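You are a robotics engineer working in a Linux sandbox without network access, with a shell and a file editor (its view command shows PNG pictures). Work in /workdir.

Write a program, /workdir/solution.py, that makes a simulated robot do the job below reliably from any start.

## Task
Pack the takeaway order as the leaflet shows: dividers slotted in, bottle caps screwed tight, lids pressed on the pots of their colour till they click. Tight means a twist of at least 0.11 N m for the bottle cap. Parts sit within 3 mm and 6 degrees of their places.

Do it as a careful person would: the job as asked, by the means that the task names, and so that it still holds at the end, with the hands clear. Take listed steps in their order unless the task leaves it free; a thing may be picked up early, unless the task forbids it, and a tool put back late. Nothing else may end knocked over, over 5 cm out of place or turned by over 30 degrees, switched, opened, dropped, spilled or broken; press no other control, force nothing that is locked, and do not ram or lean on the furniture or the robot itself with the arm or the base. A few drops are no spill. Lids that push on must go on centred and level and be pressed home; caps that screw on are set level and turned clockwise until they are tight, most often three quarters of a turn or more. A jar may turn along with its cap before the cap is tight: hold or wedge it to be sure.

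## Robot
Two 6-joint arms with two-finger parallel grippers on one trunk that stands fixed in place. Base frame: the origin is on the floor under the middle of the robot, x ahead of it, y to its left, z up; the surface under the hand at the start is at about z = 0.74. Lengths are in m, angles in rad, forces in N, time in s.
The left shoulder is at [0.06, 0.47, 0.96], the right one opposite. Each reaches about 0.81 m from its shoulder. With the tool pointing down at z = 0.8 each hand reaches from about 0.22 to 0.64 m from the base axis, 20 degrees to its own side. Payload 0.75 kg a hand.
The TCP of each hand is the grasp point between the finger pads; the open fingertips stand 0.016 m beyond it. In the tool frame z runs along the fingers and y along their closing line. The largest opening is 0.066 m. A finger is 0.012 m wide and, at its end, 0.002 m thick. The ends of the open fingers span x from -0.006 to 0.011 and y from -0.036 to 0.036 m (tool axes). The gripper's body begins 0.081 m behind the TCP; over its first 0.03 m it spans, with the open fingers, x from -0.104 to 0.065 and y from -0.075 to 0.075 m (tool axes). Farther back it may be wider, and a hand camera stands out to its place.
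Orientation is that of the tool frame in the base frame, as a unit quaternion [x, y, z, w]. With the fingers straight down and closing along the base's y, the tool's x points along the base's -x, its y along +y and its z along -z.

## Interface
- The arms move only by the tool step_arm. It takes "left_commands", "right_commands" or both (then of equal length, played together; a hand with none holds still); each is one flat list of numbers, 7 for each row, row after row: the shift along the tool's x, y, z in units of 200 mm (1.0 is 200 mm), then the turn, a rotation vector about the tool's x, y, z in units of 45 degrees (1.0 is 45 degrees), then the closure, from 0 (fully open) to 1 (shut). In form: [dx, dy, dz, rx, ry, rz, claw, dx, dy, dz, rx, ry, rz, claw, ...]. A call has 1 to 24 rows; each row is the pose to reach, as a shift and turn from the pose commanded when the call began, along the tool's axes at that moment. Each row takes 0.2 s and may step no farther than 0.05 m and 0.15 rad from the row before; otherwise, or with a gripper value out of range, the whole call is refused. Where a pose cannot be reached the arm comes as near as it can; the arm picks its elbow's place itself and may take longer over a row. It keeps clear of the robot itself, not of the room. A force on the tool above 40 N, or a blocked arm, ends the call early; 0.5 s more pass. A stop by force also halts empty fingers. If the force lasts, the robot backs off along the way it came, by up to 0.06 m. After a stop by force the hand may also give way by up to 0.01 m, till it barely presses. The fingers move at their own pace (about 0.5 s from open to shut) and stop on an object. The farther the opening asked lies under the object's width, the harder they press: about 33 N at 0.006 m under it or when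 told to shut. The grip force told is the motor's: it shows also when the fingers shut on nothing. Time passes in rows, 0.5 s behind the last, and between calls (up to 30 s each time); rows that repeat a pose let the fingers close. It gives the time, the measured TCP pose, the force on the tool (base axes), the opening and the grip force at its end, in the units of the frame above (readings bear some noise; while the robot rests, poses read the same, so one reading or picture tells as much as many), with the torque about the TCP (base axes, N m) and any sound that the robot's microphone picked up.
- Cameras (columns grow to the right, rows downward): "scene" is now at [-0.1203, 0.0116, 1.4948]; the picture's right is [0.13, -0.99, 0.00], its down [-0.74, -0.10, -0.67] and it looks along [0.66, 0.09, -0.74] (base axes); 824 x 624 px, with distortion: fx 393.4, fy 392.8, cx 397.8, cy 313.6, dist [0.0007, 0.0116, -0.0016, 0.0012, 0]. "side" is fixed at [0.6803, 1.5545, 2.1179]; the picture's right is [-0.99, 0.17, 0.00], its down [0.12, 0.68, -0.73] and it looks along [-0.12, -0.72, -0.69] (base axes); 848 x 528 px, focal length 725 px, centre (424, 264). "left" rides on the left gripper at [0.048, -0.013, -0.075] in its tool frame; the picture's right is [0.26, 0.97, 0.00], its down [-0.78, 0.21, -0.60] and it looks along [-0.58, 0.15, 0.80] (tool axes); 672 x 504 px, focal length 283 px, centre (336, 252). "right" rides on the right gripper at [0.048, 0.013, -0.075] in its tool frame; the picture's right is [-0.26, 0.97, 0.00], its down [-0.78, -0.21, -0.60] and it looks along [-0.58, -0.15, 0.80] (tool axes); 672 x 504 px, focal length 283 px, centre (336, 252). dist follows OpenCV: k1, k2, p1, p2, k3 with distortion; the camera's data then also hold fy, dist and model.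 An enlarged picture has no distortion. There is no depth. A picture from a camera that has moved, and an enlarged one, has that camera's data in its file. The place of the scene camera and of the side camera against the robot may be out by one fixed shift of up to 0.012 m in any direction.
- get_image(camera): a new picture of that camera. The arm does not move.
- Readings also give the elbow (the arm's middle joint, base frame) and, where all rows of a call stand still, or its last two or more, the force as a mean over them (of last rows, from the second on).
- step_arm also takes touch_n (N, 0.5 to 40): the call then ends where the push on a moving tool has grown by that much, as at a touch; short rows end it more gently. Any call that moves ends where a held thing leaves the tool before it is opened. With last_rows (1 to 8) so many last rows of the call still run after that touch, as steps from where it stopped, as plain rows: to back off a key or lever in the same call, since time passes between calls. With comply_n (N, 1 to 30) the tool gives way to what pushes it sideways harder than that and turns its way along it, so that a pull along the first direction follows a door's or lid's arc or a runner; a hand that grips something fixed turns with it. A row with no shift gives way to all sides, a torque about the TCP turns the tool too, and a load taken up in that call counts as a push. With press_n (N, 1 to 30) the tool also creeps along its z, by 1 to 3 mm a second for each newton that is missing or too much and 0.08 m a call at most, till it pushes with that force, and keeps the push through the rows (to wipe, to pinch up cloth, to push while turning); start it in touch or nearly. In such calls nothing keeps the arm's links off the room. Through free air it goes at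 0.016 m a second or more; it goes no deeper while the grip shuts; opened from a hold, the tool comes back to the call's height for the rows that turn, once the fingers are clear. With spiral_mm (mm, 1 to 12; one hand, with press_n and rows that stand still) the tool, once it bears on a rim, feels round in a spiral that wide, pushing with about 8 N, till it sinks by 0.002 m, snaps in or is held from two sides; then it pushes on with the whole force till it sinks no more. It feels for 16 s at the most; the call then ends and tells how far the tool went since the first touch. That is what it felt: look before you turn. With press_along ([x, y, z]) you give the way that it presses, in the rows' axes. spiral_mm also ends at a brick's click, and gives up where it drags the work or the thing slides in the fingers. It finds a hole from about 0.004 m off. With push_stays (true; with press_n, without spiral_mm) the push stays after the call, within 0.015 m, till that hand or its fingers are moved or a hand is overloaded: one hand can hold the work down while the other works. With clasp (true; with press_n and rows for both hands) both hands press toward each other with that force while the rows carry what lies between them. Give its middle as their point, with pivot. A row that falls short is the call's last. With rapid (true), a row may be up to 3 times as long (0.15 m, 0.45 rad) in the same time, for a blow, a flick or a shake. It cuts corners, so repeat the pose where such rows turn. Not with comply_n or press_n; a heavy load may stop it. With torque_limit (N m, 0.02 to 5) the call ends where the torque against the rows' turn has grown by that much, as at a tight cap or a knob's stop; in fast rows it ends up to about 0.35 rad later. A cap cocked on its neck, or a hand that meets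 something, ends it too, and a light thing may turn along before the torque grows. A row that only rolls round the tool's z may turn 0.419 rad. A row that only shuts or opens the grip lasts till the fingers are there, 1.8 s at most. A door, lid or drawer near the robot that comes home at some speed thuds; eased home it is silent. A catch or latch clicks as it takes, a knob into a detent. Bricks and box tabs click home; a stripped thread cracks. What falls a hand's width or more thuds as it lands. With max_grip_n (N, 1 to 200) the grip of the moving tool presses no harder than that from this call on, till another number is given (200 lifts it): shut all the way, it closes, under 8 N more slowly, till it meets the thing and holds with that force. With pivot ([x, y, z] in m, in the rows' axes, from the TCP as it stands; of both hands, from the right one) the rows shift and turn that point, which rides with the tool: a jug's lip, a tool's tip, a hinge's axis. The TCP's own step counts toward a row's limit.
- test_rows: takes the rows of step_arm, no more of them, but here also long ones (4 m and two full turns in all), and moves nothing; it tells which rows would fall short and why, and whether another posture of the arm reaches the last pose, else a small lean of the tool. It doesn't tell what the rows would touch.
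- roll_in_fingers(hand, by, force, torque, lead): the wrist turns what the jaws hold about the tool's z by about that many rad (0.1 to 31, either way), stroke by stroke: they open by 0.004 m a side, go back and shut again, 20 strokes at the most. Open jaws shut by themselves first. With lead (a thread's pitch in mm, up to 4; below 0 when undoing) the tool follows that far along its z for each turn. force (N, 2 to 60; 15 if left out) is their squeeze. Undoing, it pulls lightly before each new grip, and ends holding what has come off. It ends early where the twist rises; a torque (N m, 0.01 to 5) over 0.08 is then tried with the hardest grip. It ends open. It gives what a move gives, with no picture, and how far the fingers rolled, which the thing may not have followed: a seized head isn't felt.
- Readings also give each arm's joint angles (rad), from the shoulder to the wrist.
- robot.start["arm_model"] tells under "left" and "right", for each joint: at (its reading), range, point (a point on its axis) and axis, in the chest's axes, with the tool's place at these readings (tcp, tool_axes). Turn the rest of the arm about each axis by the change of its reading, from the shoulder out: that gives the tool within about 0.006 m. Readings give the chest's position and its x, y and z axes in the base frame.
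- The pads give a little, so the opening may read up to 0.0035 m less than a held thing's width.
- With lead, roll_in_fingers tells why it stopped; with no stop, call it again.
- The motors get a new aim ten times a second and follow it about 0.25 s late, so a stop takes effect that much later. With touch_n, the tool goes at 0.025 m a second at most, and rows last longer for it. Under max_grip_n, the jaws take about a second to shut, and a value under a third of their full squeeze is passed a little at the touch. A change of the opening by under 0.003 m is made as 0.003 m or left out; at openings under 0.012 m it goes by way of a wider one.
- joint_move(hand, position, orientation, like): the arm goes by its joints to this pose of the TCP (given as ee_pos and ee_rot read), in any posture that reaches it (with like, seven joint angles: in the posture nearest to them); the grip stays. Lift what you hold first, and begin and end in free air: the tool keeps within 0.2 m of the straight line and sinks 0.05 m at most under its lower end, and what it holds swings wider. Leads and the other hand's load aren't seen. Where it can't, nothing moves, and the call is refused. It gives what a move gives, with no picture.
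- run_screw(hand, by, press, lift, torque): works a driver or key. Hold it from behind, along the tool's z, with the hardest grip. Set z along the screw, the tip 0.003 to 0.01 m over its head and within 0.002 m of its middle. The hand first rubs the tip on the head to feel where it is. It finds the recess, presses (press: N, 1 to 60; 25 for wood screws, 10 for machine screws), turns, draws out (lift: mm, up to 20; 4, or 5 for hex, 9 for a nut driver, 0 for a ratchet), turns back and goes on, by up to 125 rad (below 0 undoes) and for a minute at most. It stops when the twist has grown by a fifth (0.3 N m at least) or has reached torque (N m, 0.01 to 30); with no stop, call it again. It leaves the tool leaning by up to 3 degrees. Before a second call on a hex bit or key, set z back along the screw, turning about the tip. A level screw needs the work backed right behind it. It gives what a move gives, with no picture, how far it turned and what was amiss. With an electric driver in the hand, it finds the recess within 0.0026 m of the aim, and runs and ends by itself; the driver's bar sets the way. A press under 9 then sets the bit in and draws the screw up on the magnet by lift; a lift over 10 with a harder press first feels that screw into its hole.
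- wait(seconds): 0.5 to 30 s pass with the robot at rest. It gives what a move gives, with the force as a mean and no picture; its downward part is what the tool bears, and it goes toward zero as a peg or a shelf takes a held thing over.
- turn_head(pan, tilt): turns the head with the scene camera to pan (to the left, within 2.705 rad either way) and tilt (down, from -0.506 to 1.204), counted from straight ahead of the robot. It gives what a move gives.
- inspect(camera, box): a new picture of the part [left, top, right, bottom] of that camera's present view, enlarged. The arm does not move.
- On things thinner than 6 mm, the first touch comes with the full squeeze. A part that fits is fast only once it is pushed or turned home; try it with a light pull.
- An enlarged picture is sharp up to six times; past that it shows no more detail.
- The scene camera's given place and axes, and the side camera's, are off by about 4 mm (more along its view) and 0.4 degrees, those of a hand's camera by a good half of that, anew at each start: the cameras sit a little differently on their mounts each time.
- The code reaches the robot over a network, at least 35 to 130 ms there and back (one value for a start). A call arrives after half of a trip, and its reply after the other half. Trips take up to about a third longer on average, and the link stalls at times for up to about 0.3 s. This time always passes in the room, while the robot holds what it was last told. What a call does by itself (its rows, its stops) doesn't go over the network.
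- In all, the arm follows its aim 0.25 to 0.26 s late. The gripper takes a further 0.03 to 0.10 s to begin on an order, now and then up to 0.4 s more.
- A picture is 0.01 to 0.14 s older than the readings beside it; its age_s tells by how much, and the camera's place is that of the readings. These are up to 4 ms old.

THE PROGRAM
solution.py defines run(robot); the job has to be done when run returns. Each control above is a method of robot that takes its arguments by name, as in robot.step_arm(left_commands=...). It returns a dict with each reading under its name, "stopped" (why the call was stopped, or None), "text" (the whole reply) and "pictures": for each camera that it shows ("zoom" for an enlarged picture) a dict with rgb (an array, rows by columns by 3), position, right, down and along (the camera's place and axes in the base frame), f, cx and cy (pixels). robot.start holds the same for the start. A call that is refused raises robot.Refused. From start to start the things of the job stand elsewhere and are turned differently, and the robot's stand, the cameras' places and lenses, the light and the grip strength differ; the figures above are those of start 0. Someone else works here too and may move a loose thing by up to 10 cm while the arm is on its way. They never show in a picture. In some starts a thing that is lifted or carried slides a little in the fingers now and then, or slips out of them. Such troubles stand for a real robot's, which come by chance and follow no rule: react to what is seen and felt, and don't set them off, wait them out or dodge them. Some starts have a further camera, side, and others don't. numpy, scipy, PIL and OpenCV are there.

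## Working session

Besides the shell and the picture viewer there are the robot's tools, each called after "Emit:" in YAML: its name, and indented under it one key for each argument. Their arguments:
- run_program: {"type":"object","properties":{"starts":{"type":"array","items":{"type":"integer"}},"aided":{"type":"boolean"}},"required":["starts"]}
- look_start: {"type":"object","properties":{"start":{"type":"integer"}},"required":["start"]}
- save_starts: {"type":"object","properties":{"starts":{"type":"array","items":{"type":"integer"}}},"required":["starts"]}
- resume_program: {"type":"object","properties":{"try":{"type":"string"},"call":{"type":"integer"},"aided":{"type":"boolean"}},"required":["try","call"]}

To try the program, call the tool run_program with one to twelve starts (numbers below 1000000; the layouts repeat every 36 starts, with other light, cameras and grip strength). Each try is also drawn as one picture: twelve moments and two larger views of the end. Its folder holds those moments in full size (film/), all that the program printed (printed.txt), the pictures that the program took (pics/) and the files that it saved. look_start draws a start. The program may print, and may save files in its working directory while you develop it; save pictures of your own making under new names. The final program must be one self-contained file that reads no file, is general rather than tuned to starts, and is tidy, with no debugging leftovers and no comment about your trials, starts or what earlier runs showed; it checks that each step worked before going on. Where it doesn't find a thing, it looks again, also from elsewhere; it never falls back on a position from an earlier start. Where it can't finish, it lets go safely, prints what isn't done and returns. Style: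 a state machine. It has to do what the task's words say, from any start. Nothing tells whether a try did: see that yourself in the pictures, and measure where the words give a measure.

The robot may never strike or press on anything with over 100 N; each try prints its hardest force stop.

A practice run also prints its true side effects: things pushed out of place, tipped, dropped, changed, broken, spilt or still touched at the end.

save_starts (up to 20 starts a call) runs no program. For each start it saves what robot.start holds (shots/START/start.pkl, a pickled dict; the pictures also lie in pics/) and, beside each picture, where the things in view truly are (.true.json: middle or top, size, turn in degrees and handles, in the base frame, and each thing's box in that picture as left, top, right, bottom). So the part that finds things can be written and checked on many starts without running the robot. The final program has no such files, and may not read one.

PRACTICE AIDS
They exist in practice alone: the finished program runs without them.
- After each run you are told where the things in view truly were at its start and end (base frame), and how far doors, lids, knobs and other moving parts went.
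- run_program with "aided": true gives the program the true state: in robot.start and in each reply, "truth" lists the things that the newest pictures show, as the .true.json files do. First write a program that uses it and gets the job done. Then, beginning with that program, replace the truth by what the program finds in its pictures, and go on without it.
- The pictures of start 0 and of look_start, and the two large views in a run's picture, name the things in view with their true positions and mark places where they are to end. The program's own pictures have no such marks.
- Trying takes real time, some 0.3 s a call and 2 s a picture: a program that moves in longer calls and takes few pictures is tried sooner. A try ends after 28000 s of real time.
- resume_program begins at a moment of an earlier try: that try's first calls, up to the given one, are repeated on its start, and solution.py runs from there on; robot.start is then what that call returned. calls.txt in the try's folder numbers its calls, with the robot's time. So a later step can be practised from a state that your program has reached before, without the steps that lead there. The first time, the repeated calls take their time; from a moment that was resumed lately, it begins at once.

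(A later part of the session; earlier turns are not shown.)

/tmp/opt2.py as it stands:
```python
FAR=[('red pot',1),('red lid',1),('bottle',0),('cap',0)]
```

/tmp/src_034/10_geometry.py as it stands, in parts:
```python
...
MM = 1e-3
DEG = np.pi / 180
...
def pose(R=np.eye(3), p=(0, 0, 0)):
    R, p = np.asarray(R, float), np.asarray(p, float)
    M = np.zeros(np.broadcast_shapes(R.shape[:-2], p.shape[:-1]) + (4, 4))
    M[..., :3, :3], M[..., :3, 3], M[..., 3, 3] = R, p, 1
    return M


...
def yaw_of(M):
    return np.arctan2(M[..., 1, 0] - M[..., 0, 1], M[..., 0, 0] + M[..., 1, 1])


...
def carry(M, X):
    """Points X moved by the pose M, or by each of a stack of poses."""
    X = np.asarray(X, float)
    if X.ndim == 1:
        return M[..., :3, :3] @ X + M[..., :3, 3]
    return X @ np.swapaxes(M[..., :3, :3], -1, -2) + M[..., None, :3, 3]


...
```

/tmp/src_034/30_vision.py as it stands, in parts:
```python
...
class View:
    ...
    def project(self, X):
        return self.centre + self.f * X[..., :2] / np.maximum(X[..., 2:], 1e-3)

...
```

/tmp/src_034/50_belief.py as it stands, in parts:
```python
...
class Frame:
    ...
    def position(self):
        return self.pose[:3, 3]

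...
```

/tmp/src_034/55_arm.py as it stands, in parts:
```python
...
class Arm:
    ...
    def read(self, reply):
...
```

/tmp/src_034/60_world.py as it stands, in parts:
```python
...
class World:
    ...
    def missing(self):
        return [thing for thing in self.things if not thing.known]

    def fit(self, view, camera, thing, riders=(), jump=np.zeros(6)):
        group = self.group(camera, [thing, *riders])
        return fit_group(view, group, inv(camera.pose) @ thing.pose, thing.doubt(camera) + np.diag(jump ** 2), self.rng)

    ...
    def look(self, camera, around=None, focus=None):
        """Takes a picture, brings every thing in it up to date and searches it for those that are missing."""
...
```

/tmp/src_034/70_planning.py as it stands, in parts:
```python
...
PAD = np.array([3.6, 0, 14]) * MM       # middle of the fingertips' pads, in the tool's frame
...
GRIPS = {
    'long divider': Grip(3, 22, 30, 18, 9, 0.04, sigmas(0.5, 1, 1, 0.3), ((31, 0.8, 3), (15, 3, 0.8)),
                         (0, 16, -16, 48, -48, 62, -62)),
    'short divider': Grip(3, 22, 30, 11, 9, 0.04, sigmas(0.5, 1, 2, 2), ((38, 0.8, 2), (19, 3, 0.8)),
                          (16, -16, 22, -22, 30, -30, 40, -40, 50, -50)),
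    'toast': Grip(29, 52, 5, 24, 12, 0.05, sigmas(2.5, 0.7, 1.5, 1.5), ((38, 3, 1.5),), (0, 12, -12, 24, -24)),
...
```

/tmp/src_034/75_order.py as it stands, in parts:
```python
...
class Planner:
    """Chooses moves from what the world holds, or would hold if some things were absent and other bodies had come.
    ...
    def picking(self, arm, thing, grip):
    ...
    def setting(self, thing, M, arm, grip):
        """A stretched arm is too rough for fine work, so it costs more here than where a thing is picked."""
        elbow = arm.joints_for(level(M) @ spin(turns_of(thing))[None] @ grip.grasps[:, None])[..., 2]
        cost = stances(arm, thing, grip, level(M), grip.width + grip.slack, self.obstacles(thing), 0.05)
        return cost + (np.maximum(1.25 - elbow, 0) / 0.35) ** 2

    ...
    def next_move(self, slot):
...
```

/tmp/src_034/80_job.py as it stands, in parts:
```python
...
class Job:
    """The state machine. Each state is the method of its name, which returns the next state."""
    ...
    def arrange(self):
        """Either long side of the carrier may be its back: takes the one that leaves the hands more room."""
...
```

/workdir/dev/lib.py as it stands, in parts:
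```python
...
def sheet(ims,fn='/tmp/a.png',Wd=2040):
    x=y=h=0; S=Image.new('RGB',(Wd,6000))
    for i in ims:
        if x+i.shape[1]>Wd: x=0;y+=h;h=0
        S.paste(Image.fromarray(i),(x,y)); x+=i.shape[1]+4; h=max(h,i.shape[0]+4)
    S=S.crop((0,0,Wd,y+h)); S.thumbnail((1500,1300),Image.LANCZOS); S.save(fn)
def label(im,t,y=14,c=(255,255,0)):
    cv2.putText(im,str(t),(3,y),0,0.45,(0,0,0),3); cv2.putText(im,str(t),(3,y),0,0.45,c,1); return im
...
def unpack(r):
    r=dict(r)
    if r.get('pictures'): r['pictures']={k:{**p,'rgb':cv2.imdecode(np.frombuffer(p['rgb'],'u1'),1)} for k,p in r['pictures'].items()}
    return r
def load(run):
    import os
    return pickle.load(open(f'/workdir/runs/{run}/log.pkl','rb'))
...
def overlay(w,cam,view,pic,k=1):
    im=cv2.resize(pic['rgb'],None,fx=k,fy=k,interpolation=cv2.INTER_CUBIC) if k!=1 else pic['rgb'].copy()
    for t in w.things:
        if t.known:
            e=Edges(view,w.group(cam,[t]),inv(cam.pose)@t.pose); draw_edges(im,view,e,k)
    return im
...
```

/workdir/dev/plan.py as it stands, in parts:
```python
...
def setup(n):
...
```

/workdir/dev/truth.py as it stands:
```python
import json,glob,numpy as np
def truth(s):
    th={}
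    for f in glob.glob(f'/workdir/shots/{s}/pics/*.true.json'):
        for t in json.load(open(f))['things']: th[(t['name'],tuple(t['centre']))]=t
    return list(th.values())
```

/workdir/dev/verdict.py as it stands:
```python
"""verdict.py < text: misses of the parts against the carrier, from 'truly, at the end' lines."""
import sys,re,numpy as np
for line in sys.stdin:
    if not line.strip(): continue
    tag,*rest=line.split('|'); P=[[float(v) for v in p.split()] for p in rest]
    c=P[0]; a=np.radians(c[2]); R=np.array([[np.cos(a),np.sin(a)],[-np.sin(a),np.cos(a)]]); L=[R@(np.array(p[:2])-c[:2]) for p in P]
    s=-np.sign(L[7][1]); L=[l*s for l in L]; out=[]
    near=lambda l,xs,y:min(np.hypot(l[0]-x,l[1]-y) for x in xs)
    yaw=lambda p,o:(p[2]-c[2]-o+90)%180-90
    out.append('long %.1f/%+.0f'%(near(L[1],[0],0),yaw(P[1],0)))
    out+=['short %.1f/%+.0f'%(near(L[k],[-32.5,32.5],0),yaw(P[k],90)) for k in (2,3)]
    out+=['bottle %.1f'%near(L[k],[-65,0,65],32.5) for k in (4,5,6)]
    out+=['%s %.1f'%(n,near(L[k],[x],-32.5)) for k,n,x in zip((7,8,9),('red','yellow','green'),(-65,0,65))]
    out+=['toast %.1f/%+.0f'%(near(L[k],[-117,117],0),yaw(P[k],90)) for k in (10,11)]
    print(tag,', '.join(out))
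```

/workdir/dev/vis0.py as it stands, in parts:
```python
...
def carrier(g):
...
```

```bash
cd /workdir; python3 dev/verdict.py <<'E'
26|419 0 173|419 0 -8|452 -4 -97|387 4 -97|350 -24|480 -40|416 -31|489 23|424 32|360 41|535 -16 83|302 15 -97
28|446 175 -136|446 175 44|469 198 -46|422 152 -43|470 243|423 198|377 153|421 107|467 153|515 197|528 259 -46|361 94 -46
29|427 52 -90|427 52 90|427 20 2|427 84 180|460 117|460 -13|460 51|395 117|396 52|394 -13|426 -65 -180|427 170 180
30|423 23 -167|423 23 -167|455 31 104|391 15 -76|352 41|479 69|415 55|367 -24|430 -8|494 6|536 51 103|308 -3 103
E
cat dev/plan.py | cut -c1-240; cat dev/synth.py | cut -c1-240
```

```text
26 long 0.0/-1, short 0.7/+0, short 0.3/+0, bottle 0.6, bottle 0.5, bottle 1.6, red 2.0, yellow 1.1, green 1.8, toast 1.7/+0, toast 1.1/+0
28 long 0.0/+0, short 0.6/+0, short 0.8/+3, bottle 0.6, bottle 0.6, bottle 0.4, red 1.0, yellow 2.1, green 0.4, toast 3.5/+0, toast 0.9/+0
29 long 0.0/+0, short 0.5/+2, short 0.5/+0, bottle 0.5, bottle 0.5, bottle 1.1, red 0.5, yellow 1.5, green 0.5, toast 1.0/+0, toast 1.0/+0
30 long 0.0/+0, short 0.8/+1, short 0.8/+1, bottle 1.0, bottle 0.3, bottle 0.8, red 0.7, yellow 0.7, green 0.4, toast 2.0/+0, toast 1.0/+0
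"""plan.py N...: plans whole jobs offline with ideal moves."""
exec(open('/workdir/dev/lib.py').read())
exec(open('/workdir/dev/truth.py').read())
class Fake:
    def __init__(s,n): s.start=pickle.load(open(f'/workdir/shots/{n}/start.pkl','rb')); s.n=0; s.notes=[]; s.clock=0
def setup(n):
    import os
    job=Job(Fake(n)); w=job.world; fn=f'/tmp/lay{n}.pkl'
    if not os.path.exists(fn):
        w.photograph=lambda c,a=None: w.robot.start['pictures'][c.name]
        for c in (w.scene,w.arms[0].camera,w.arms[1].camera): w.look(c)
        seen={t.kind:t.pose for t in w.things if t.known and t.kind in('rack','leaflet','green lid','yellow lid')}
        pickle.dump(seen,open(fn,'wb')); job=Job(Fake(n)); w=job.world
    seen=pickle.load(open(fn,'rb'))
    for t in w.things: t.found=False; t.parent=None
    seed(w,truth(n))
    for t in w.things:
        if not t.known and t.kind in seen: t.reset(None,upright([*seen[t.kind][:2,3],TABLE],yaw_of(seen[t.kind])),ON_TABLE); t.found=True
    for t in w.things[3:]:
        if not t.known:
            sp=Planner(w).free_spots(t); sp=sp[norm(sp[:,:2,3]-[.06,-.47],axis=1)<.7]; t.reset(None,sp[w.rng.integers(len(sp))],ON_TABLE); t.found=True
    return job
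FAIL=[]
def play(job,limit=60):
    w=job.world; out=[]
    job.follow=lambda arm,joints: (job.parked.discard(arm),setattr(arm,'reading',joints[-1]))
    def travel(a,goal):
        load=carry(a.held.local,a.held.shape.skin) if a.held else np.zeros((0,3))
        p=find_path(a,goal,load,w.obstacles()+job.other(a).bodies()); job.parked.discard(a)
        if p is None: out.append('!'); FAIL.append((a.name,a.reading,goal))
        elif norm((p[-1]-goal)[:2,3])>.012 or norm((p[0]-a.pose)[:2,3])>.012: out.append('~%.0f/%.0f'%(norm((p[0]-a.pose)[:2,3])/MM,norm((p[-1]-goal)[:2,3])/MM))
        a.reading=a.joints_for(goal)
    job.travel=travel
    for a in w.arms: job.park(a)
    job.arrange(); job.reviewed=True; job.missed=set(w.missing())
    for _ in range(limit):
        try:
            st=job.choose()
            if st not in(State.APPROACH,State.CARRY): break
        except Trouble as e: out.append('[%s]'%e); continue
        m=job.move; a=m.arm; g=m.grip; o=job.other(a); n0=len(out)
        lean=lean_of(m.grasp@pose(turn(0,np.pi)))/DEG
        name='%s%s:%s%.0f%s%s'%(m.thing.kind[:2],m.thing.kind[-1] if 'pot' in m.thing.kind or 'lid' in m.thing.kind else '',a.name[0],m.cost,'@%.0f'%lean if lean>1 else '','' if m.slot else 'R' if m.purpose is Purpose.BRING else m.purpose.n
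        if st is State.APPROACH:
            if not o.held: job.park(o)
            a.opening=(g.width+g.spare)*MM; travel(a,shift(z=g.rise)@m.source@m.grasp)
        if m.purpose is Purpose.SCREW:
            m.slot.fast=True; name='T'+name[2:]+'/%.0f'%(m.span/DEG); a.reading=a.joints_for(shift(z=g.rise)@m.source@spin(-m.span)@m.grasp)
        elif m.purpose is Purpose.PRESS: m.slot.fast=True; name='P'+name[3:]
        else:
            if st is State.APPROACH:
                a.reading=a.joints_for(shift(z=0 if o.held else .03)@m.source@m.grasp); a.opening=g.width*MM
                m.thing.reset(a,inv(m.grasp),ON_TABLE); a.held=m.thing
                if o.held: o.held=None; o.reading=o.joints_for(shift(z=g.rise)@o.pose); job.park(o); name+='H%.0f'%(carry(m.grasp,PAD)[0]/MM)
            if m.purpose is Purpose.TIP:
                tilt,(al,_,h)=np.arctan2(m.grasp[1,2],-m.grasp[2,2]),carry(m.grasp,PAD); R=turn(0,-tilt)@m.grasp[:3,:3]
                m.thing.reset(a,inv(pose(R,[al,0,h]-R@PAD)),ON_TABLE)
            else:
                travel(a,shift(z=job.gates()[:,0].max(initial=0)+.01)@m.target@m.grasp); a.reading=a.joints_for(m.target@m.grasp)
                if m.purpose is not Purpose.OFFER:
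                    job.seat(); a.held=None; a.reading=a.joints_for(shift(z=g.rise)@m.target@m.grasp); a.opening=(g.width+g.slack)*MM
        if m.cost>(12 if m.purpose is Purpose.PRESS else 8) or not m.slot or len(out)>n0 or 'H' in name or '-v' in sys.argv: out.append(name)
    for a in w.arms: job.park(a)
    return out
if sys.argv[0].endswith('plan.py'):
    for n in [int(x) for x in sys.argv[1:] if x[0]!='-']:
        t0=time.time(); job=setup(n); FAIL.clear(); out=play(job)
        print(n,'%.0fs'%(time.time()-t0),' '.join(out),flush=True); pickle.dump(FAIL,open(f'/tmp/fail{n}.pkl','wb'))
"""synth.py SEED...: plans jobs on perturbed layouts."""
exec(open('/workdir/dev/plan.py').read())
def gap(a,M,others):
    return min(clearance(M[None],a.shape.skin,others)[0],0.03)
def synth(seed):
    rng=np.random.default_rng(seed); job=setup(seed%18); w=job.world
    if not(.55<w.leaflet.position[0]<.8): w.leaflet.reset(None,upright([.74,.1,TABLE],-np.pi/2),ON_TABLE); 
    tops=[t for t in w.things if t.parent is None and t is not w.leaflet]
    far=max(min(norm(t.position[:2]-shoulder(s)[:2]) for s in(1,-1)) for t in tops)
    for rep in range(3):
      for t in tops:
        for k in range(20):
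            d=(.015 if t in(w.carrier,w.rack) else .035)*rng.standard_normal(2)
            M=upright([*(t.position[:2]+d),TABLE],yaw_of(t.pose)+rng.standard_normal()*(4 if t is w.rack else 15 if t is w.carrier else 60)*DEG)
            x,y=M[:2,3]
            if t is w.carrier and not(.368<x<.5 and -.065<y<.255): continue
            if t is w.rack and not(.243<x<.425 and -.303<y<-.08 and abs(wrap(yaw_of(M)-np.pi/2,np.pi))<20*DEG): continue
            if x<.22 or x>.78 or y<-.45 or y>.71 or min(norm(M[:2,3]-shoulder(s)[:2]) for s in(1,-1))>max(far,.7): continue
            obs=w.obstacles(t); skins=[(t,M)]+[(r,M@r.local) for r in w.riders(t)]
            if all(gap(a,A,obs)>.013 for a,A in skins) and all(gap(o,o.pose,[(a.shape.body,A) for a,A in skins])>.013 for o in w.things if o.known and o is not t and o.parent is not t):
                t.local=M; break
    return job
if sys.argv[0].endswith('synth.py'):
    for n in [int(x) for x in sys.argv[1:] if x[0]!='-']:
        t0=time.time(); job=synth(n); FAIL.clear(); out=play(job,90)
        print(n,'%.0fs'%(time.time()-t0),'' if all(s.done for s in job.slots) else 'UNDONE',' '.join(out),flush=True)
```

View /workdir/runs/035_start27/film/00_0s.png

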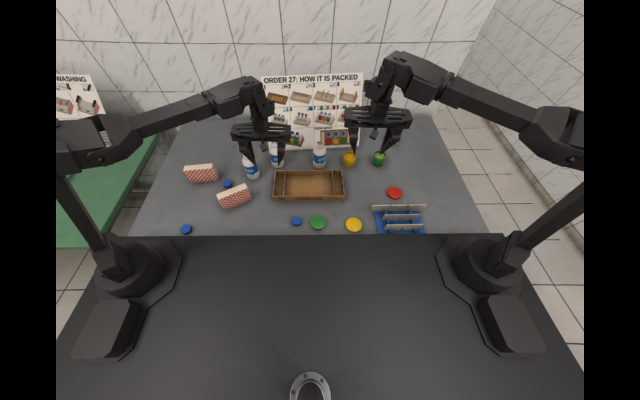

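Emit:
save_starts:
  starts: [18,19,20,21,22,23,24,25,26,27,28,29,30]

```text
shots/18: start.pkl, pics/000_scene.true.json, pics/000_right.true.json, pics/000_left.true.json, pics/000_side.true.json
shots/19: start.pkl, pics/000_scene.true.json, pics/000_right.true.json, pics/000_left.true.json, pics/000_side.true.json
shots/20: start.pkl, pics/000_scene.true.json, pics/000_right.true.json, pics/000_left.true.json, pics/000_side.true.json
shots/21: start.pkl, pics/000_scene.true.json, pics/000_right.true.json, pics/000_left.true.json, pics/000_side.true.json
shots/22: start.pkl, pics/000_scene.true.json, pics/000_right.true.json, pics/000_left.true.json, pics/000_side.true.json
shots/23: start.pkl, pics/000_scene.true.json, pics/000_right.true.json, pics/000_left.true.json, pics/000_side.true.json
shots/24: start.pkl, pics/000_scene.true.json, pics/000_right.true.json, pics/000_left.true.json, pics/000_side.true.json
shots/25: start.pkl, pics/000_scene.true.json, pics/000_right.true.json, pics/000_left.true.json, pics/000_side.true.json
shots/26: start.pkl, pics/000_scene.true.json, pics/000_right.true.json, pics/000_left.true.json, pics/000_side.true.json
shots/27: start.pkl, pics/000_scene.true.json, pics/000_right.true.json, pics/000_left.true.json, pics/000_side.true.json
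shots/28: start.pkl, pics/000_scene.true.json, pics/000_right.true.json, pics/000_left.true.json, pics/000_side.true.json
shots/29: start.pkl, pics/000_scene.true.json, pics/000_right.true.json, pics/000_left.true.json, pics/000_side.true.json
shots/30: start.pkl, pics/000_scene.true.json, pics/000_right.true.json, pics/000_left.true.json, pics/000_side.true.json
```

```bash
cd /workdir; export OMP_NUM_THREADS=1 OPENBLAS_NUM_THREADS=1; sed -i 's/free_spots(t); sp=/free_spots(t,np.eye(4)); sp=/; s/            st=job.choose()/            job.reviewed=True; st=job.choose()/' dev/plan.py; cat > /tmp/t.py <<'E'
exec(open('/workdir/dev/plan.py').read())
job=setup(27); w=job.world
print([(t.kind,t.position.round(3)) for t in w.things[:6]])
job.follow=lambda arm,joints: None
job.arrange(); P=Planner(w); t=w.things[3]; s=job.slots[0]; G=GRIPS[t.kind]; M=w.carrier.pose@s.place
lean=np.array([np.degrees(np.arctan2(g[0,2],-g[2,2])) for g in G.grasps]).round(); off=np.array([carry(g,PAD)[0]/MM for g in G.grasps]).round()
def tab(name,c):
    print(name,[(int(l),int(o),*[round(float(x),1) for x in cc]) for l,o,cc in zip(lean,off,c) if np.isfinite(cc).any()][:40])
for a in w.arms:
    tab('pick '+a.name,P.picking(a,t,G)); tab('set '+a.name,P.setting(t,M,a,G))
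print(P.next_move(s).cost)
E
python3 /tmp/t.py | cut -c1-1300
```

```text
[('carrier', array([0.435, 0.   , 0.74 ])), ('leaflet', array([ 0.824, -0.053,  0.74 ])), ('rack', array([ 0.275, -0.334,  0.74 ])), ('long divider', array([ 0.316, -0.332,  0.747])), ('short divider', array([ 0.236, -0.331,  0.747])), ('short divider', array([ 0.276, -0.332,  0.747]))]
pick left []
set left [(0, 16, inf, 5.0), (0, 48, inf, 1.9), (0, -48, 1.2, inf), (0, 62, inf, 1.5), (0, -62, 0.6, inf), (8, 0, 2.9, inf), (8, -16, 1.3, inf), (8, 48, inf, 4.7), (8, -48, 0.3, inf), (8, 62, inf, 2.9), (8, -62, 0.2, inf), (-8, 0, inf, 3.1), (-8, 16, inf, 2.0), (-8, -16, inf, 5.8), (-8, 48, inf, 1.2), (-8, -48, 6.8, inf), (-8, 62, inf, 1.1), (-8, -62, 2.5, inf), (15, 0, 0.8, inf), (15, 16, 1.8, inf), (15, -16, 0.4, inf), (15, -48, 0.2, inf), (15, -62, 0.2, inf), (-15, 0, inf, 1.6), (-15, 16, inf, 1.2), (-15, -16, inf, 2.3), (-15, 48, inf, 1.0), (-15, 62, inf, 1.0), (22, 0, 0.3, inf), (22, 16, 0.6, inf), (22, -16, 0.2, inf), (22, 48, 2.5, inf), (22, -48, 0.2, inf), (22, 62, 9.8, inf), (22, -62, 0.3, inf), (-22, 0, inf, 1.1), (-22, 16, inf, 0.9), (-22, -16, inf, 1.3), (-22, 48, inf, 0.9), (-22, -48, inf, 2.8)]
pick right [(0, 0, 0.9, 0.2), (0, 16, 0.8, 0.2), (0, -16, 0.9, 0.3), (0, 48, 0.7, 0.2), (0, -48, 1.0, 0.3), (0, 62, 0.7, 0.2), (0, -62, 1.0, 0.3), (8, 0, 1.1, 0.4), (8, 16, 1.1, 0.4), (8, -16, 1.1, 0.4), (8, 48, 1.0, 0.3), (8, -48, 1.2, 0.5), (8, 62, 0.9, 0.3), (8, -62, 1.2, 0.5), (-8, 0, 0.6, 0.1), (-8, 16, 0.6, 0.1), (-8, -16, 0.7, 0.2), (-8, 48, 0.5, 0.1), (-8, -48, 0.7, 0.2), (-8, 62, 0.5, 0.1), (-8, -62, 0.8, 0.2), (15, 0, 1.2, 0.6), (15, 16, 1.2, 0.6), (15, -16, 1.3, 0.7), (15, 48, 1.2, 0.5), (15, -48, 1.3, 0.7), (15, 62, 1.1, 0.5), (15, -62, 1.3, 0.8), (-15, 0, 0.4, 0.1), (-15, 16, 0.4, 0.1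), (-15, -16, 0.4, 0.1), (-15, 48, 0.3, 0.1), (-15, -48, 0.5, 0.1), (-15, 62, 0.3, 0.1), (-15, -62, 0.5, 0.1), (22, 0, 1.3, 0.9), (22, 16, 1.3, 0.8), (22, -16, 1.4, 0.9), (22, 48, 1.3, 0.7), (22, -48, 1.4, 1.0)]
set right [(0, 16, 5.0, inf), (0, 48, 1.9, inf), (0, -48, inf, 1.2), (0, 62, 1.5, inf), (0, -62, inf, 0.6), (8, 0, inf, 2.9), (8, -16, inf, 1.3), (8, 48, 4.7, inf), (8, -48, inf, 0.3), (8, 62, 2.9, inf), (8, -62, inf, 0.2), (-8, 0, 3.1, inf), (-8, 16, 2.0, inf), (-8, -16, 5.8, inf), (-8, 48, 1.2, inf), (-8, -48, inf, 6.8), (-8, 62, 1.1, inf), (-8, -62, inf, 2.5), (15, 0, inf, 0.8), (15, 16, inf, 1.8), (15, -16, inf, 0.4), (15, -48, inf, 0.2), (15, -62, inf, 0.2), (-15, 0, 1.6, inf), (-15, 16, 1.2, inf), (-15, -16, 2.3, inf), (-15, 48, 1.0, inf), (-15, 62, 1.0, inf), (22, 0, inf, 0.3), (22, 16, inf, 0.6), (22, -16, inf, 0.2), (22, 48, inf, 2.5), (22, -48, inf, 0.2), (22, 62, inf, 9.8), (22, -62, inf, 0.3), (-22, 0, 1.1, inf), (-22, 16, 0.9, inf), (-22, -16, 1.3, inf), (-22, 48, 0.9, inf), (-22, -48, 2.8, inf)]
1.8420689092324591
```

```bash
cd /workdir; head -30 runs/035_start27/calls.txt | tr '\n' ';'; printf "MOST=3\nSTOP=50\n" > /tmp/opt2.py; dev/build.sh dev/harness.py dev/x_run.py /tmp/opt2.py; sed -n 200,292p src/60_world.py
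```

```text
1 5.2 s step_arm;2 10.2 s step_arm;3 10.2 s inspect;4 14.1 s inspect;5 14.3 s inspect;6 14.5 s inspect;7 14.6 s get_image;8 15.4 s get_image;9 20.7 s inspect;10 20.8 s inspect;11 21.3 s inspect;12 22.8 s inspect;13 23.0 s inspect;14 23.2 s inspect;15 23.4 s inspect;16 23.5 s get_image;17 23.8 s get_image;18 24.9 s inspect;19 25.2 s inspect;20 25.4 s inspect;21 25.5 s inspect;22 25.7 s get_image;23 25.9 s get_image;24 27.2 s inspect;25 27.5 s inspect;26 27.6 s inspect;27 27.8 s inspect;28 27.9 s get_image;29 28.2 s get_image;30 28.9 s inspect;2671 solution.py
            A = np.zeros((6, len(self.belief.cov)))
            A[:, arm.camera.span] = -adjoint(inv(M))
            fit = fit_group(view, [(shape, np.eye(4), [])], M, A @ self.belief.cov @ A.T, self.rng)
            if fit and fit.good:
                self.absorb(A, fit, sigmas(0.15, 0.2, 0.15, 0.15))

    def lock(self, view, arm, things):
        """Roughly finds a hand camera's pose from all standing things at once, so that no single one misleads it."""
        camera, anchor = arm.camera, things[0]
        group, M = self.group(camera, things), inv(camera.pose) @ anchor.pose
        fit = fit_group(view, group, M, anchor.doubt(camera), self.rng)
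        if fit and fit.share < 0.55:
            kept = self.belief.cov.copy()
            self.belief.loosen(arm.drift, 2 * JOINT_DRIFT)
            wide = fit_group(view, group, M, anchor.doubt(camera), self.rng)
            if wide.share > fit.share + 0.15:
                fit = wide
            else:
                self.belief.cov = kept
        if fit and fit.share > 0.4:
            self.absorb(anchor.sensitivity_from(camera), fit, sigmas(1.5, 1.5, 0.4, 0.4))
        return fit is None or fit.share > 0.4 or Edges(view, group, M).spread(anchor.doubt(camera)) < 2.5

    def look(self, camera, around=None, focus=None):
        """Takes a picture, brings every thing in it up to date and searches it for those that are missing."""
        picture = self.photograph(camera, around)
        view = View(picture, self.table_grey(camera, picture))
        arm = camera.parent
        if arm and around is None and not arm.held:
            self.measure_fingers(view, arm)
        for thing in self.things:
            thing.fit = None
        known = [t for t in self.things if t.known and t is not self.leaflet]
        standing = [t for t in known if not t.carried_by]
        if arm and standing and not self.lock(view, arm, standing):
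            return
        for thing in known:
            if not thing.fast:
                self.measure(view, camera, thing, thing is focus)
        for thing in known:
            near = norm(thing.position - camera.position) < SHARP * view.f
            if thing.parent is None and (self.gone(thing) if thing is focus else near and self.gone(thing, 70)):
                self.lose(thing)
        for thing in self.things:
            if not thing.found:
                self.search(view, camera, thing)

    def search(self, view, camera, thing):
        """Tries its last place and the likeliest few others on the table for a missing thing and what rides on it."""
        to_camera, riders = inv(camera.pose), self.riders(thing)
        members = [(t.shape, inv(thing.pose) @ t.pose) for t in [thing, *riders]]
        scale = view.f / norm(carry(to_camera, [0.45, camera.position[1], TABLE]))
        covered = view.covered([(body, to_camera @ B) for body, B, _ in self.bodies(camera)], 2)
        colours = Colours(view, members, scale, covered)
        tried = [thing.pose]
        for rest in thing.rests:
            tried += distinct(self.proposals(view, to_camera, thing, rest, colours), 10)
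        thing.found, best = True, None
        for M in tried:
            thing.put_on_table(M)
            fit = self.fit(view, camera, thing, riders)
            if (fit and fit.good and fit.matched >= 20 and (best is None or fit.merit > best[0])
                    and colours.merit(to_camera @ thing.pose @ from_twist(fit.twist), 2 * (fit.share - 0.6))):
                best = fit.merit, thing.pose @ from_twist(fit.twist)
            if best and best[0] > 0.75 and not riders:
                break
        thing.found = best is not None
        thing.put_on_table(best[1] if best else tried[0])
        if best:
            thing.fit = self.fit(view, camera, thing, riders)
            if thing.fit and thing is not self.leaflet:
                thing.loosen(in_axes_of(thing.pose, sigmas(50, 0, 0, 0)))
                self.absorb(thing.sensitivity_from(camera), thing.fit, sigmas(0.8, 0.8, 0.4, 0.3))

    def proposals(self, view, to_camera, thing, rest, colours):
        """Poses on the table at which the picture has a thing's colour, the likeliest first."""
        shape = thing.shape
        step = np.clip(shape.body.radius / 8, 5 * MM, 10 * MM)
        x, y = np.meshgrid(*[np.arange(a, b, step) for a, b in zip(TABLE_LOW, TABLE_HIGH)])
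        spots = np.c_[x.ravel(), y.ravel(), np.full(x.size, TABLE)]
        facing = yaw_of(thing.pose)
        seen = carry(to_camera, spots + carry(spin(facing) @ rest, shape.probes.mean(0)))
        size = int(np.clip(view.f * shape.size[:2].min() / 2 / np.median(norm(seen, axis=1)), 3, 99))
        spots = spots[view.look_up(cv2.blur(np.float32(colours.right), (size, size)), seen) > 0.2]
        for other in self.things:
            if other.known:
                spots = spots[other.shape.body.distance(carry(inv(other.pose), spots + [0, 0, 2 * MM])) > 0.01]
        yaws = (-180, 180, 12) if fallen(rest) else (1,) if shape.round else YAWS.get(thing.kind, (-90, 90, 9))
        poses = upright(spots[:, None], facing + np.arange(*yaws) * DEG).reshape(-1, 4, 4) @ rest
        batches = np.array_split(poses, 1 + len(poses) // 4000)
        merit = np.concatenate([colours.merit(to_camera @ batch, 0.6) for batch in batches])
        order = np.argsort(-merit)[:1500]
        return poses[order[merit[order] > 0]]
```

Emit:
run_program:
  starts: [27]
  aided: true

```text
start 27: the program ran to its end; ended at 71 s after 57 calls; force stops 0; side effects: to short is still touched; picture: runs/037_start27/film.png
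truly, at the start (base frame, m): takeaway carrier middle [0.435, 0.0, 0.757], turned -90.0 degrees; long divider middle [0.316, -0.332, 0.766], turned -90.0 degrees; short divider middle [0.236, -0.331, 0.766], turned -90.0 degrees; short divider middle [0.276, -0.332, 0.766], turned -90.0 degrees; ayran bottle middle [0.565, -0.047, 0.8], turned 138.0 degrees; ayran bottle middle [0.57, 0.135, 0.8], turned -50.0 degrees; ayran bottle middle [0.506, 0.236, 0.8], turned 60.0 degrees; relish pot middle [0.708, -0.396, 0.766], turned 45.0 degrees; mustard pot middle [0.565, -0.176, 0.766], turned 68.0 degrees; herb dip pot middle [0.567, -0.305, 0.766], turned -54.0 degrees; wrapped toast middle [0.483, 0.434, 0.78], turned 97.0 degrees; wrapped toast middle [0.363, 0.279, 0.78], turned -61.0 degrees; bottle cap middle [0.453, 0.334, 0.747], turned -62.0 degrees; bottle cap middle [0.244, 0.442, 0.747], turned -176.0 degrees; bottle cap middle [0.274, 0.046, 0.747], turned 10.0 degrees; red pot lid middle [0.4, -0.344, 0.745], turned -65.0 degrees
truly, at the end (base frame, m): takeaway carrier middle [0.435, 0.0, 0.757], turned -90.0 degrees; long divider middle [0.435, -0.001, 0.762], turned -90.0 degrees; short divider middle [0.237, -0.331, 0.766], turned -90.0 degrees; short divider middle [0.276, -0.331, 0.797], turned -91.0 degrees; ayran bottle middle [0.565, -0.047, 0.8], turned 138.0 degrees; ayran bottle middle [0.57, 0.135, 0.8], turned -50.0 degrees; ayran bottle middle [0.506, 0.236, 0.8], turned 60.0 degrees; relish pot middle [0.708, -0.396, 0.766], turned 45.0 degrees; mustard pot middle [0.565, -0.176, 0.766], turned 68.0 degrees; herb dip pot middle [0.567, -0.305, 0.766], turned -54.0 degrees; wrapped toast middle [0.483, 0.434, 0.78], turned 97.0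 degrees; wrapped toast middle [0.363, 0.279, 0.78], turned -61.0 degrees; bottle cap middle [0.453, 0.334, 0.747], turned -62.0 degrees; bottle cap middle [0.244, 0.442, 0.747], turned -176.0 degrees; bottle cap middle [0.274, 0.046, 0.747], turned 10.0 degrees; red pot lid middle [0.4, -0.344, 0.745], turned -65.0 degrees
true lr1.0
calls 57 clock 70.4 done 1
```

```bash
cd /workdir; export OMP_NUM_THREADS=1 OPENBLAS_NUM_THREADS=1; ls runs/035_start27/pics | head -24 | tr '\n' ' '; ls runs/035_start27/pics | wc -l; f=$(ls runs/035_start27/pics/*.json | sed -n 5p); echo $f; cat $f | tr -d ' \n' | cut -c1-700; echo; head -12 runs/037_start27/notes.txt; python3 - <<'E'
import pickle
D=pickle.load(open('/workdir/runs/037_start27/log.pkl','rb'))
for m,k,r in D['log'][3:9]:
    p=list(r['pictures'].values())[0]; print(m,k,{a:(b if a!='rgb' else len(b)) for a,b in p.items()} if m=='inspect' and k['box'][0]<200 else '')
E
```

```text
000_left.json 000_left.png 000_right.json 000_right.png 000_scene.json 000_scene.png 000_side.json 000_side.png 004_zoom.json 004_zoom.png 006_zoom.json 006_zoom.png 007_zoom.json 007_zoom.png 008_zoom.json 008_zoom.png 009_left.json 009_left.png 010_right.json 010_right.png 012_zoom.json 012_zoom.png 014_zoom.json 014_zoom.png 628
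runs/035_start27/pics/004_zoom.json
{"position":[-0.1285,-0.001,1.4835],"right":[-0.0127,-0.9999,0.0],"down":[-0.8284,0.0105,-0.56],"along":[0.56,-0.0071,-0.8285],"f":412.7,"cx":462.9,"cy":355.7,"age_s":0.033}

   8   10.3 SURVEY
   8   10.3 ARRANGE
   8   10.3 CHOOSE
  11   10.3 REVIEW
  11   10.3 CHOOSE long divider BRING right span 0 cost 1.9 lean 15 off -16 
  15   27.5 APPROACH long divider  fit 91/111
  21   33.3 GRIP long divider open 1.8 inhand [-0.  -0.   0.1  0.3  1.  -0.2] fit 23/41
  30   40.5 CARRY long divider err [ 1.8  2.  40.4 -0.2  0.   0.3] fit 27/39
  36   47.0 SET long divider err [-0.4  0.3  0.  -0.4 -0.1  0.1] fit 27/39
  38   49.6 RELEASE long divider  fit 27/39
  39   49.6 CHECK long divider err [ 0.   0.1  0.3  0.1 -0.4  0. ] fit 108/121
  39   49.6 CHOOSE
inspect {'camera': 'scene', 'box': [0, 8, 706, 543]} {'position': array([-1.2850e-01, -1.0000e-03,  1.4835e+00]), 'right': array([-0.0127, -0.9999,  0.    ]), 'down': array([-0.8284,  0.0105, -0.56  ]), 'along': array([ 0.56  , -0.0071, -0.8285]), 'f': 412.7, 'cx': 462.9, 'cy': 355.7, 'age_s': 0.029, 'rgb': 785516}
inspect {'camera': 'scene', 'box': [209, 171, 505, 395]} 
inspect {'camera': 'scene', 'box': [418, 178, 691, 384]} 
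inspect {'camera': 'scene', 'box': [0, 161, 324, 407]} {'position': array([-1.2850e-01, -1.0000e-03,  1.4835e+00]), 'right': array([-0.0126, -0.9999,  0.    ]), 'down': array([-0.8284,  0.0105, -0.56  ]), 'along': array([ 0.56  , -0.0071, -0.8285]), 'f': 892.7, 'cx': 1003.6, 'cy': 387.5, 'age_s': 0.045, 'rgb': 750885}
get_image {'camera': 'left'} 
get_image {'camera': 'right'} 
```

```bash
cd /workdir; export OMP_NUM_THREADS=1 OPENBLAS_NUM_THREADS=1; cat > dev/redo.py <<'E'
"""Replays the first pictures of a plain try, with the readings of a logged one."""
exec(open('/workdir/dev/lib.py').read())
import os
def pic_of(fn):
    p=json.load(open(fn[:-4]+'.json')); p={k:np.array(v) if isinstance(v,list) else v for k,v in p.items()}; p['rgb']=np.array(Image.open(fn).convert('RGB')); return p
def replay(plain,logged,count,each=None):
    L=load(logged)['log']; files=sorted(glob.glob(f'/workdir/runs/{plain}/pics/*.png'))
    class R: start=unpack(L[0][2]); n=0; notes=[]; clock=0
    R.start['pictures']={c:pic_of(f'/workdir/runs/{plain}/pics/000_{c}.png') for c in('scene','left','right')}
    job=Job(R); w=job.world; w.read(L[1][2]); w.read(L[2][2]); pics=[]
    for fn in [f for f in files if not os.path.basename(f).startswith('000')][:count]:
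        pic=pic_of(fn); cam=min(w.cameras,key=lambda c:norm(c.position-pic['position'])); w.photograph=lambda c,a=None:pic
        v=w.look(cam,1 if 'zoom' in fn else None); pics.append((cam,v,pic))
        if each: each(job,os.path.basename(fn),cam,v,pic)
    return job,pics
E
cat > /tmp/t.py <<'E'
exec(open('/workdir/dev/redo.py').read())
ims=[]
def each(job,fn,cam,v,pic):
    w=job.world; print(fn,cam.name,[(t.kind[:5],(t.position*1e3).round().astype(int).tolist(),round(yaw_of(t.pose)/DEG),t.fit and '%d/%d'%(t.fit.matched,t.fit.expected)) for t in w.things[:4] if t.known],[t.kind for t in w.missing()])
    ims.append(overlay(w,cam,v,pic))
job,pics=replay('035_start27','037_start27',9,each); w=job.world
job.arrange(); print(Planner(w).next_move(job.slots[0]).cost); print([(t.kind,(t.position*1e3).round().astype(int).tolist()) for t in w.things[4:]])
sheet([ims[k] for k in (0,2,5)],Wd=1700)
E
python3 /tmp/t.py | cut -c1-700
```

```text
004_zoom.png scene [('carri', [438, -1, 740], -90, '260/280'), ('leafl', [658, -27, 740], -87, '95/107'), ('rack', [239, -332, 740], 90, '228/256'), ('long ', [199, -332, 747], 90, None)] []
006_zoom.png scene [('carri', [437, -1, 740], -90, '280/280'), ('leafl', [658, -27, 740], -87, None), ('rack', [238, -333, 740], 90, '15/18'), ('long ', [198, -333, 747], 90, None)] []
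007_zoom.png scene [('carri', [437, -1, 740], -90, '106/106'), ('leafl', [658, -27, 740], -87, None), ('rack', [239, -333, 740], 90, '30/41'), ('long ', [199, -333, 747], 90, None)] []
008_zoom.png scene [('carri', [437, -1, 740], -90, None), ('leafl', [658, -27, 740], -87, None), ('rack', [239, -333, 740], 90, None), ('long ', [199, -333, 747], 90, None)] []
009_left.png left [('carri', [434, -3, 740], -90, '254/280'), ('leafl', [658, -27, 740], -87, None), ('rack', [237, -336, 740], 90, None), ('long ', [197, -336, 747], 90, None)] []
010_right.png right [('carri', [434, -1, 740], -90, '246/280'), ('leafl', [658, -27, 740], -87, None), ('rack', [237, -334, 740], 90, '9/17'), ('long ', [197, -334, 747], 90, '10/18')] []
012_zoom.png scene [('carri', [434, -1, 740], -90, '280/280'), ('leafl', [658, -27, 740], -87, None), ('rack', [237, -334, 740], 90, None), ('long ', [197, -334, 747], 90, None)] []
014_zoom.png left [('carri', [433, -3, 740], -90, '262/280'), ('leafl', [658, -27, 740], -87, None), ('rack', [236, -336, 740], 90, None), ('long ', [196, -336, 747], 90, None)] []
015_zoom.png right [('carri', [433, -3, 740], -90, '268/280'), ('leafl', [658, -27, 740], -87, None), ('rack', [236, -335, 740], 90, None), ('long ', [196, -336, 747], 90, None)] []
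inf
[('short divider', [236, -336, 747]), ('short divider', [276, -336, 747]), ('bottle', [569, 133, 740]), ('bottle', [504, 234, 740]), ('bottle', [564, -49, 740]), ('red pot', [708, -399, 740]), ('yellow pot', [565, -179, 740]), ('green pot', [568, -308, 740]), ('red lid', [401, -347, 740]), ('yellow lid', [256, -167, 740]), ('green lid', [268, -37, 740]), ('toast', [480, 432, 740]), ('toast', [361, 277, 740]), ('cap', [272, 43, 740]), ('cap', [241, 439, 740]), ('cap', [450, 331, 740])]
```

```bash
cd /workdir; export OMP_NUM_THREADS=1 OPENBLAS_NUM_THREADS=1; cat > /tmp/t.py <<'E'
exec(open('/workdir/dev/redo.py').read())
ims=[]
def each(job,fn,cam,v,pic):
    w=job.world; im=overlay(w,cam,v,pic); p=v.project(carry(inv(cam.pose),w.rack.position[None]))[0].astype(int)
    if 0<p[0]<im.shape[1] and 0<p[1]<im.shape[0]:
        r=int(v.f*0.13); x,y=max(p[0]-r,0),max(p[1]-r,0)
        for I in (pic['rgb'],im): ims.append(label(cv2.resize(I[y:y+2*r,x:x+2*r],(400,400),interpolation=cv2.INTER_CUBIC),fn))
job,pics=replay('035_start27','037_start27',6,each); sheet(ims,Wd=1620)
E
python3 /tmp/t.py; cat src/20_shapes.py | sed -n 1,154p
```

```text
# ------------------------------------------------------------------------------------------------------ shapes
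# A shape's origin is the middle of its foot, with z up and x along its length. Sizes are in millimetres.
# A visible edge names the colour channel that rises across it, towards its `inward` side.

LIGHT, WARM, BLUE, RED, YELLOW, GREEN, DARK, ANY = range(8)


def line(a, b, inward, channel, spacing=5.0):
    """Edge samples along a straight line, as rows of point, tangent, inward direction and channel."""
    a, b = np.array(a, float), np.array(b, float)
    count = max(2, int(norm(b - a) / spacing))
    t = (np.arange(count)[:, None] + 0.5) / count
    rest = np.r_[(b - a) / norm(b - a), inward, channel]
    return np.c_[(a + t * (b - a)) * MM, np.tile(rest, (count, 1))]


def circle(radius, height, outward, up, channel, count=40):
    """Edge samples round the z axis; the channel rises along the given mix of outward and up."""
    a = np.arange(count) * 2 * np.pi / count
    c, s, one = np.cos(a), np.sin(a), np.ones(count)
    return np.c_[radius * MM * c, radius * MM * s, height * MM * one, -s, c, 0 * one,
                 outward * c, outward * s, up * one, channel * one]


def rounded_box(length, width, height, radius):
    steps = np.linspace(0, np.pi / 2, 4)
    ball = np.array([[np.cos(a) * np.cos(b), np.sin(a) * np.cos(b), np.sin(b)] for a in steps for b in steps])
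    octant = np.unique((np.array([length, width, height]) / 2 - radius + radius * ball).round(6), axis=0)
    corners = np.concatenate([octant * signs for signs in itertools.product((1, -1), repeat=3)])
    return (corners + [0, 0, height / 2]) * MM


@dataclass(eq=False)
class Shape:
    body: Body
    colour: str
    outlines: tuple = ()        # convex point sets, each with (lowest z, highest z, channel) bands of its outline
    edges: np.ndarray = None
    round: bool = False
    probes: np.ndarray = None   # points that show the shape's colour from wherever they are seen
    halo: np.ndarray = None     # points beside it that don't
    vagueness: float = 1.0      # how much less than usual its edges are to be trusted
    lying: np.ndarray = None    # its pose when it has fallen over along x, from the spot on the table under its middle

    def __post_init__(self):
        self.size = self.body.high - self.body.low
        self.skin = skin(self.body.corners, max(10 * MM, self.body.radius / 10))
        if self.probes is None:
            shell = skin(self.body.corners, self.body.radius / 2.2)
            inwards = self.body.middle - shell
            self.probes = shell + 3.5 * MM * inwards / norm(inwards, axis=1)[:, None]


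def whole(channel):
    return ((-1000, 1000, channel),)


def on_its_side(radius, height, taper=0.0):
    return shift(z=radius * MM) @ pose(turn(1, np.pi / 2 - taper)) @ shift(z=-height / 2 * MM)


def turned_shape(profile, colour, channel, lying=None):
    return Shape(Body(rings(profile)), colour, ((rings(profile, 72), whole(channel)),), round=True, lying=lying)


def carrier_shape():
    x, y, z, wall, inner = 138, 66.5, 34, 3, 96
    parts, edges = [box((-x, x), (-y, y), (0, FLOOR / MM))], []
    for s in (1, -1):
        parts += [box((-x, x), (s * y, s * (y - wall)), (0, z)), box((s * x, s * (x - wall)), (-y, y), (0, z))]
        edges += [line((-x + 4, s * y, z), (x - 4, s * y, z), (0, -s, 0), WARM, 7),
                  line((-inner + 4, s * (y - wall), z), (inner - 4, s * (y - wall), z), (0, s, 0), WARM, 7),
                  line((s * x, -y + 4, z), (s * x, y - 4, z), (-s, 0, 0), WARM, 6),
                  line((s * (x - wall), -y + 6, z), (s * (x - wall), y - 6, z), (s, 0, 0), WARM, 6)]
        for u in (1, -1):
            parts.append(box((s * inner, s * (inner + wall)), (u * 1.9, u * y), (0, z)))
            edges += [line((s * inner, u * 6, z), (s * inner, u * (y - 6), z), (s, 0, 0), WARM, 6),
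                      line((s * (inner + wall), u * 6, z), (s * (inner + wall), u * (y - 6), z), (-s, 0, 0), WARM, 6)]
    return Shape(Body(*parts), 'card', (), np.concatenate(edges))


def divider_shape(half, foot, top_slots):
    """A plate whose lower part is `foot` long from the middle, with slots from above or else one from below."""
    h, t, slot, step = 38, 1.5, 1.9, 16
    ends = [-half, *np.add.outer(top_slots, [-3.5, 3.5]).ravel(), half]
    edges = []
    for y in (t, -t):
        edges += [line((a + 1, y, h), (b - 1, y, h), (0, -y, 0), LIGHT, 4) for a, b in zip(ends[::2], ends[1::2])]
        for u in (1, -1):
            edges += [line((u * half, y, step + 2), (u * half, y, h - 1), (1, 0, 0), ANY, 2.5),
                      line((u * foot, y, 4), (u * foot, y, step - 1), (1, 0, 0), ANY, 2.5),
                      line((u * 6, y, 0), (u * (foot - 4), y, 0), (0, 0, 1), ANY, 7)]
            edges += [line((x + u * slot, y, 21), (x + u * slot, y, 35), (1, 0, 0), ANY, 3.5) for x in top_slots]
            if not top_slots:
                edges.append(line((u * slot, y, 3), (u * slot, y, 17), (1, 0, 0), ANY, 3.5))
    body = Body(box((-half, half), (-t, t), (step, h)), box((-foot, foot), (-t, t), (0, step + 1)))
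    return Shape(body, 'board', (), np.concatenate(edges))


def bottle_shape():
    belly = [(24, 0.8), (26.4, 2), (27.1, 4.5), (27.1, 78), (26.5, 85), (25, 92), (22.1, 99), (17.2, 106.3)]
    neck = [(15, 108), (15, 119), (14.4, 120)]
    outlines = ((rings(belly, 72), ((-1, 26, LIGHT), (40, 75, BLUE), (79, 105, ANY))),
                (rings(neck, 72), ((110, 121, ANY),)))
    edges = np.concatenate([circle(27, 76, 0, -1, BLUE, 60), circle(12.1, 120, -1, 0, DARK)])
    return Shape(Body(rings([(24, 0)] + belly[2:4] + belly[5:]), rings([(15, 106), (15, 120)])),
                 'bottle', outlines, edges, round=True, lying=on_its_side(27.1, 120))


def toast_shape():
    core = np.concatenate([box((-56, 56), (-10.5, 10.5), (4, 76)), box((-52, 52), (-14.5, 14.5), (4, 76)),
                           box((-52, 52), (-10.5, 10.5), (0, 80))])
    return Shape(Body(core), 'toast', ((rounded_box(111.6, 28.6, 79.2, 4) + [0, 0, 0.6 * MM], whole(WARM)),))


def rack_shape():
    base = box((-85, 85), (-55, 55), (0, 7))
    body = Body(base, box((-50, -40), (-52, 52), (0, 20)), box((40, 50), (-52, 52), (0, 20)))
    return Shape(body, 'rack', ((base, whole(BLUE)),), probes=box(range(-81, 82, 27), range(-51, 52, 17), [5]),
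                 vagueness=3.0)


def leaflet_shape():
    half, foot, top = 208, (0, 5), (150, 266)
    edges = [line((-half, *foot), (half, *foot), (0, 1, 1), LIGHT, 7)]
    edges += [line((s * half, *foot), (s * half, 60, 109), (-s, 0, 0), LIGHT, 5) for s in (1, -1)]
    corners = np.array([(s * half, y, z) for s in (1, -1) for y, z in (foot, top, (195, 0), (0, 0))]) * MM
    across = np.linspace(5 - half, half - 5, 16)
    probes = np.concatenate([box(across, [y], [z]) for y, z in ((4, 12), (20, 40), (40, 75))])
    halo = np.concatenate([box(across, [-8], [0]), box((-half - 8, half + 8), (0, 10, 20, 30), [15])])
    return Shape(Body(corners), 'paper', (), np.concatenate(edges), probes=probes, halo=halo)


FLOOR = 3 * MM
SAUCES = {'red': RED, 'yellow': YELLOW, 'green': GREEN}
SHAPES = {
    'carrier': carrier_shape(),
    'leaflet': leaflet_shape(),
    'rack': rack_shape(),
    'long divider': divider_shape(99, 95.5, (-32.5, 32.5)),
    'short divider': divider_shape(63, 63, ()),
    'toast': toast_shape(),
    'bottle': bottle_shape(),
    'cap': turned_shape([(17.4, 0), (18, 2.3), (18.1, 13), (17.4, 14.6)], 'blue', BLUE),
    **{c + ' pot': turned_shape([(23.3, 0.3), (26.15, 50), (25.7, 51.6)], c, ch, on_its_side(24.7, 51.6, 3.3 * DEG))
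       for c, ch in SAUCES.items()},
    **{c + ' lid': turned_shape([(29.1, 0), (29.4, 8.5), (28.4, 9.9)], c, ch) for c, ch in SAUCES.items()},
}
# Colours against which an edge can't be told in each channel.
ALIKE = {LIGHT: ('bottle', 'toast', 'paper', 'board'), WARM: ('toast', 'paper', 'yellow', 'red'),
         BLUE: ('blue', 'rack'), RED: ('red',), YELLOW: ('yellow',), GREEN: ('green',), DARK: (),
         ANY: ('toast', 'paper', 'bottle')}
```

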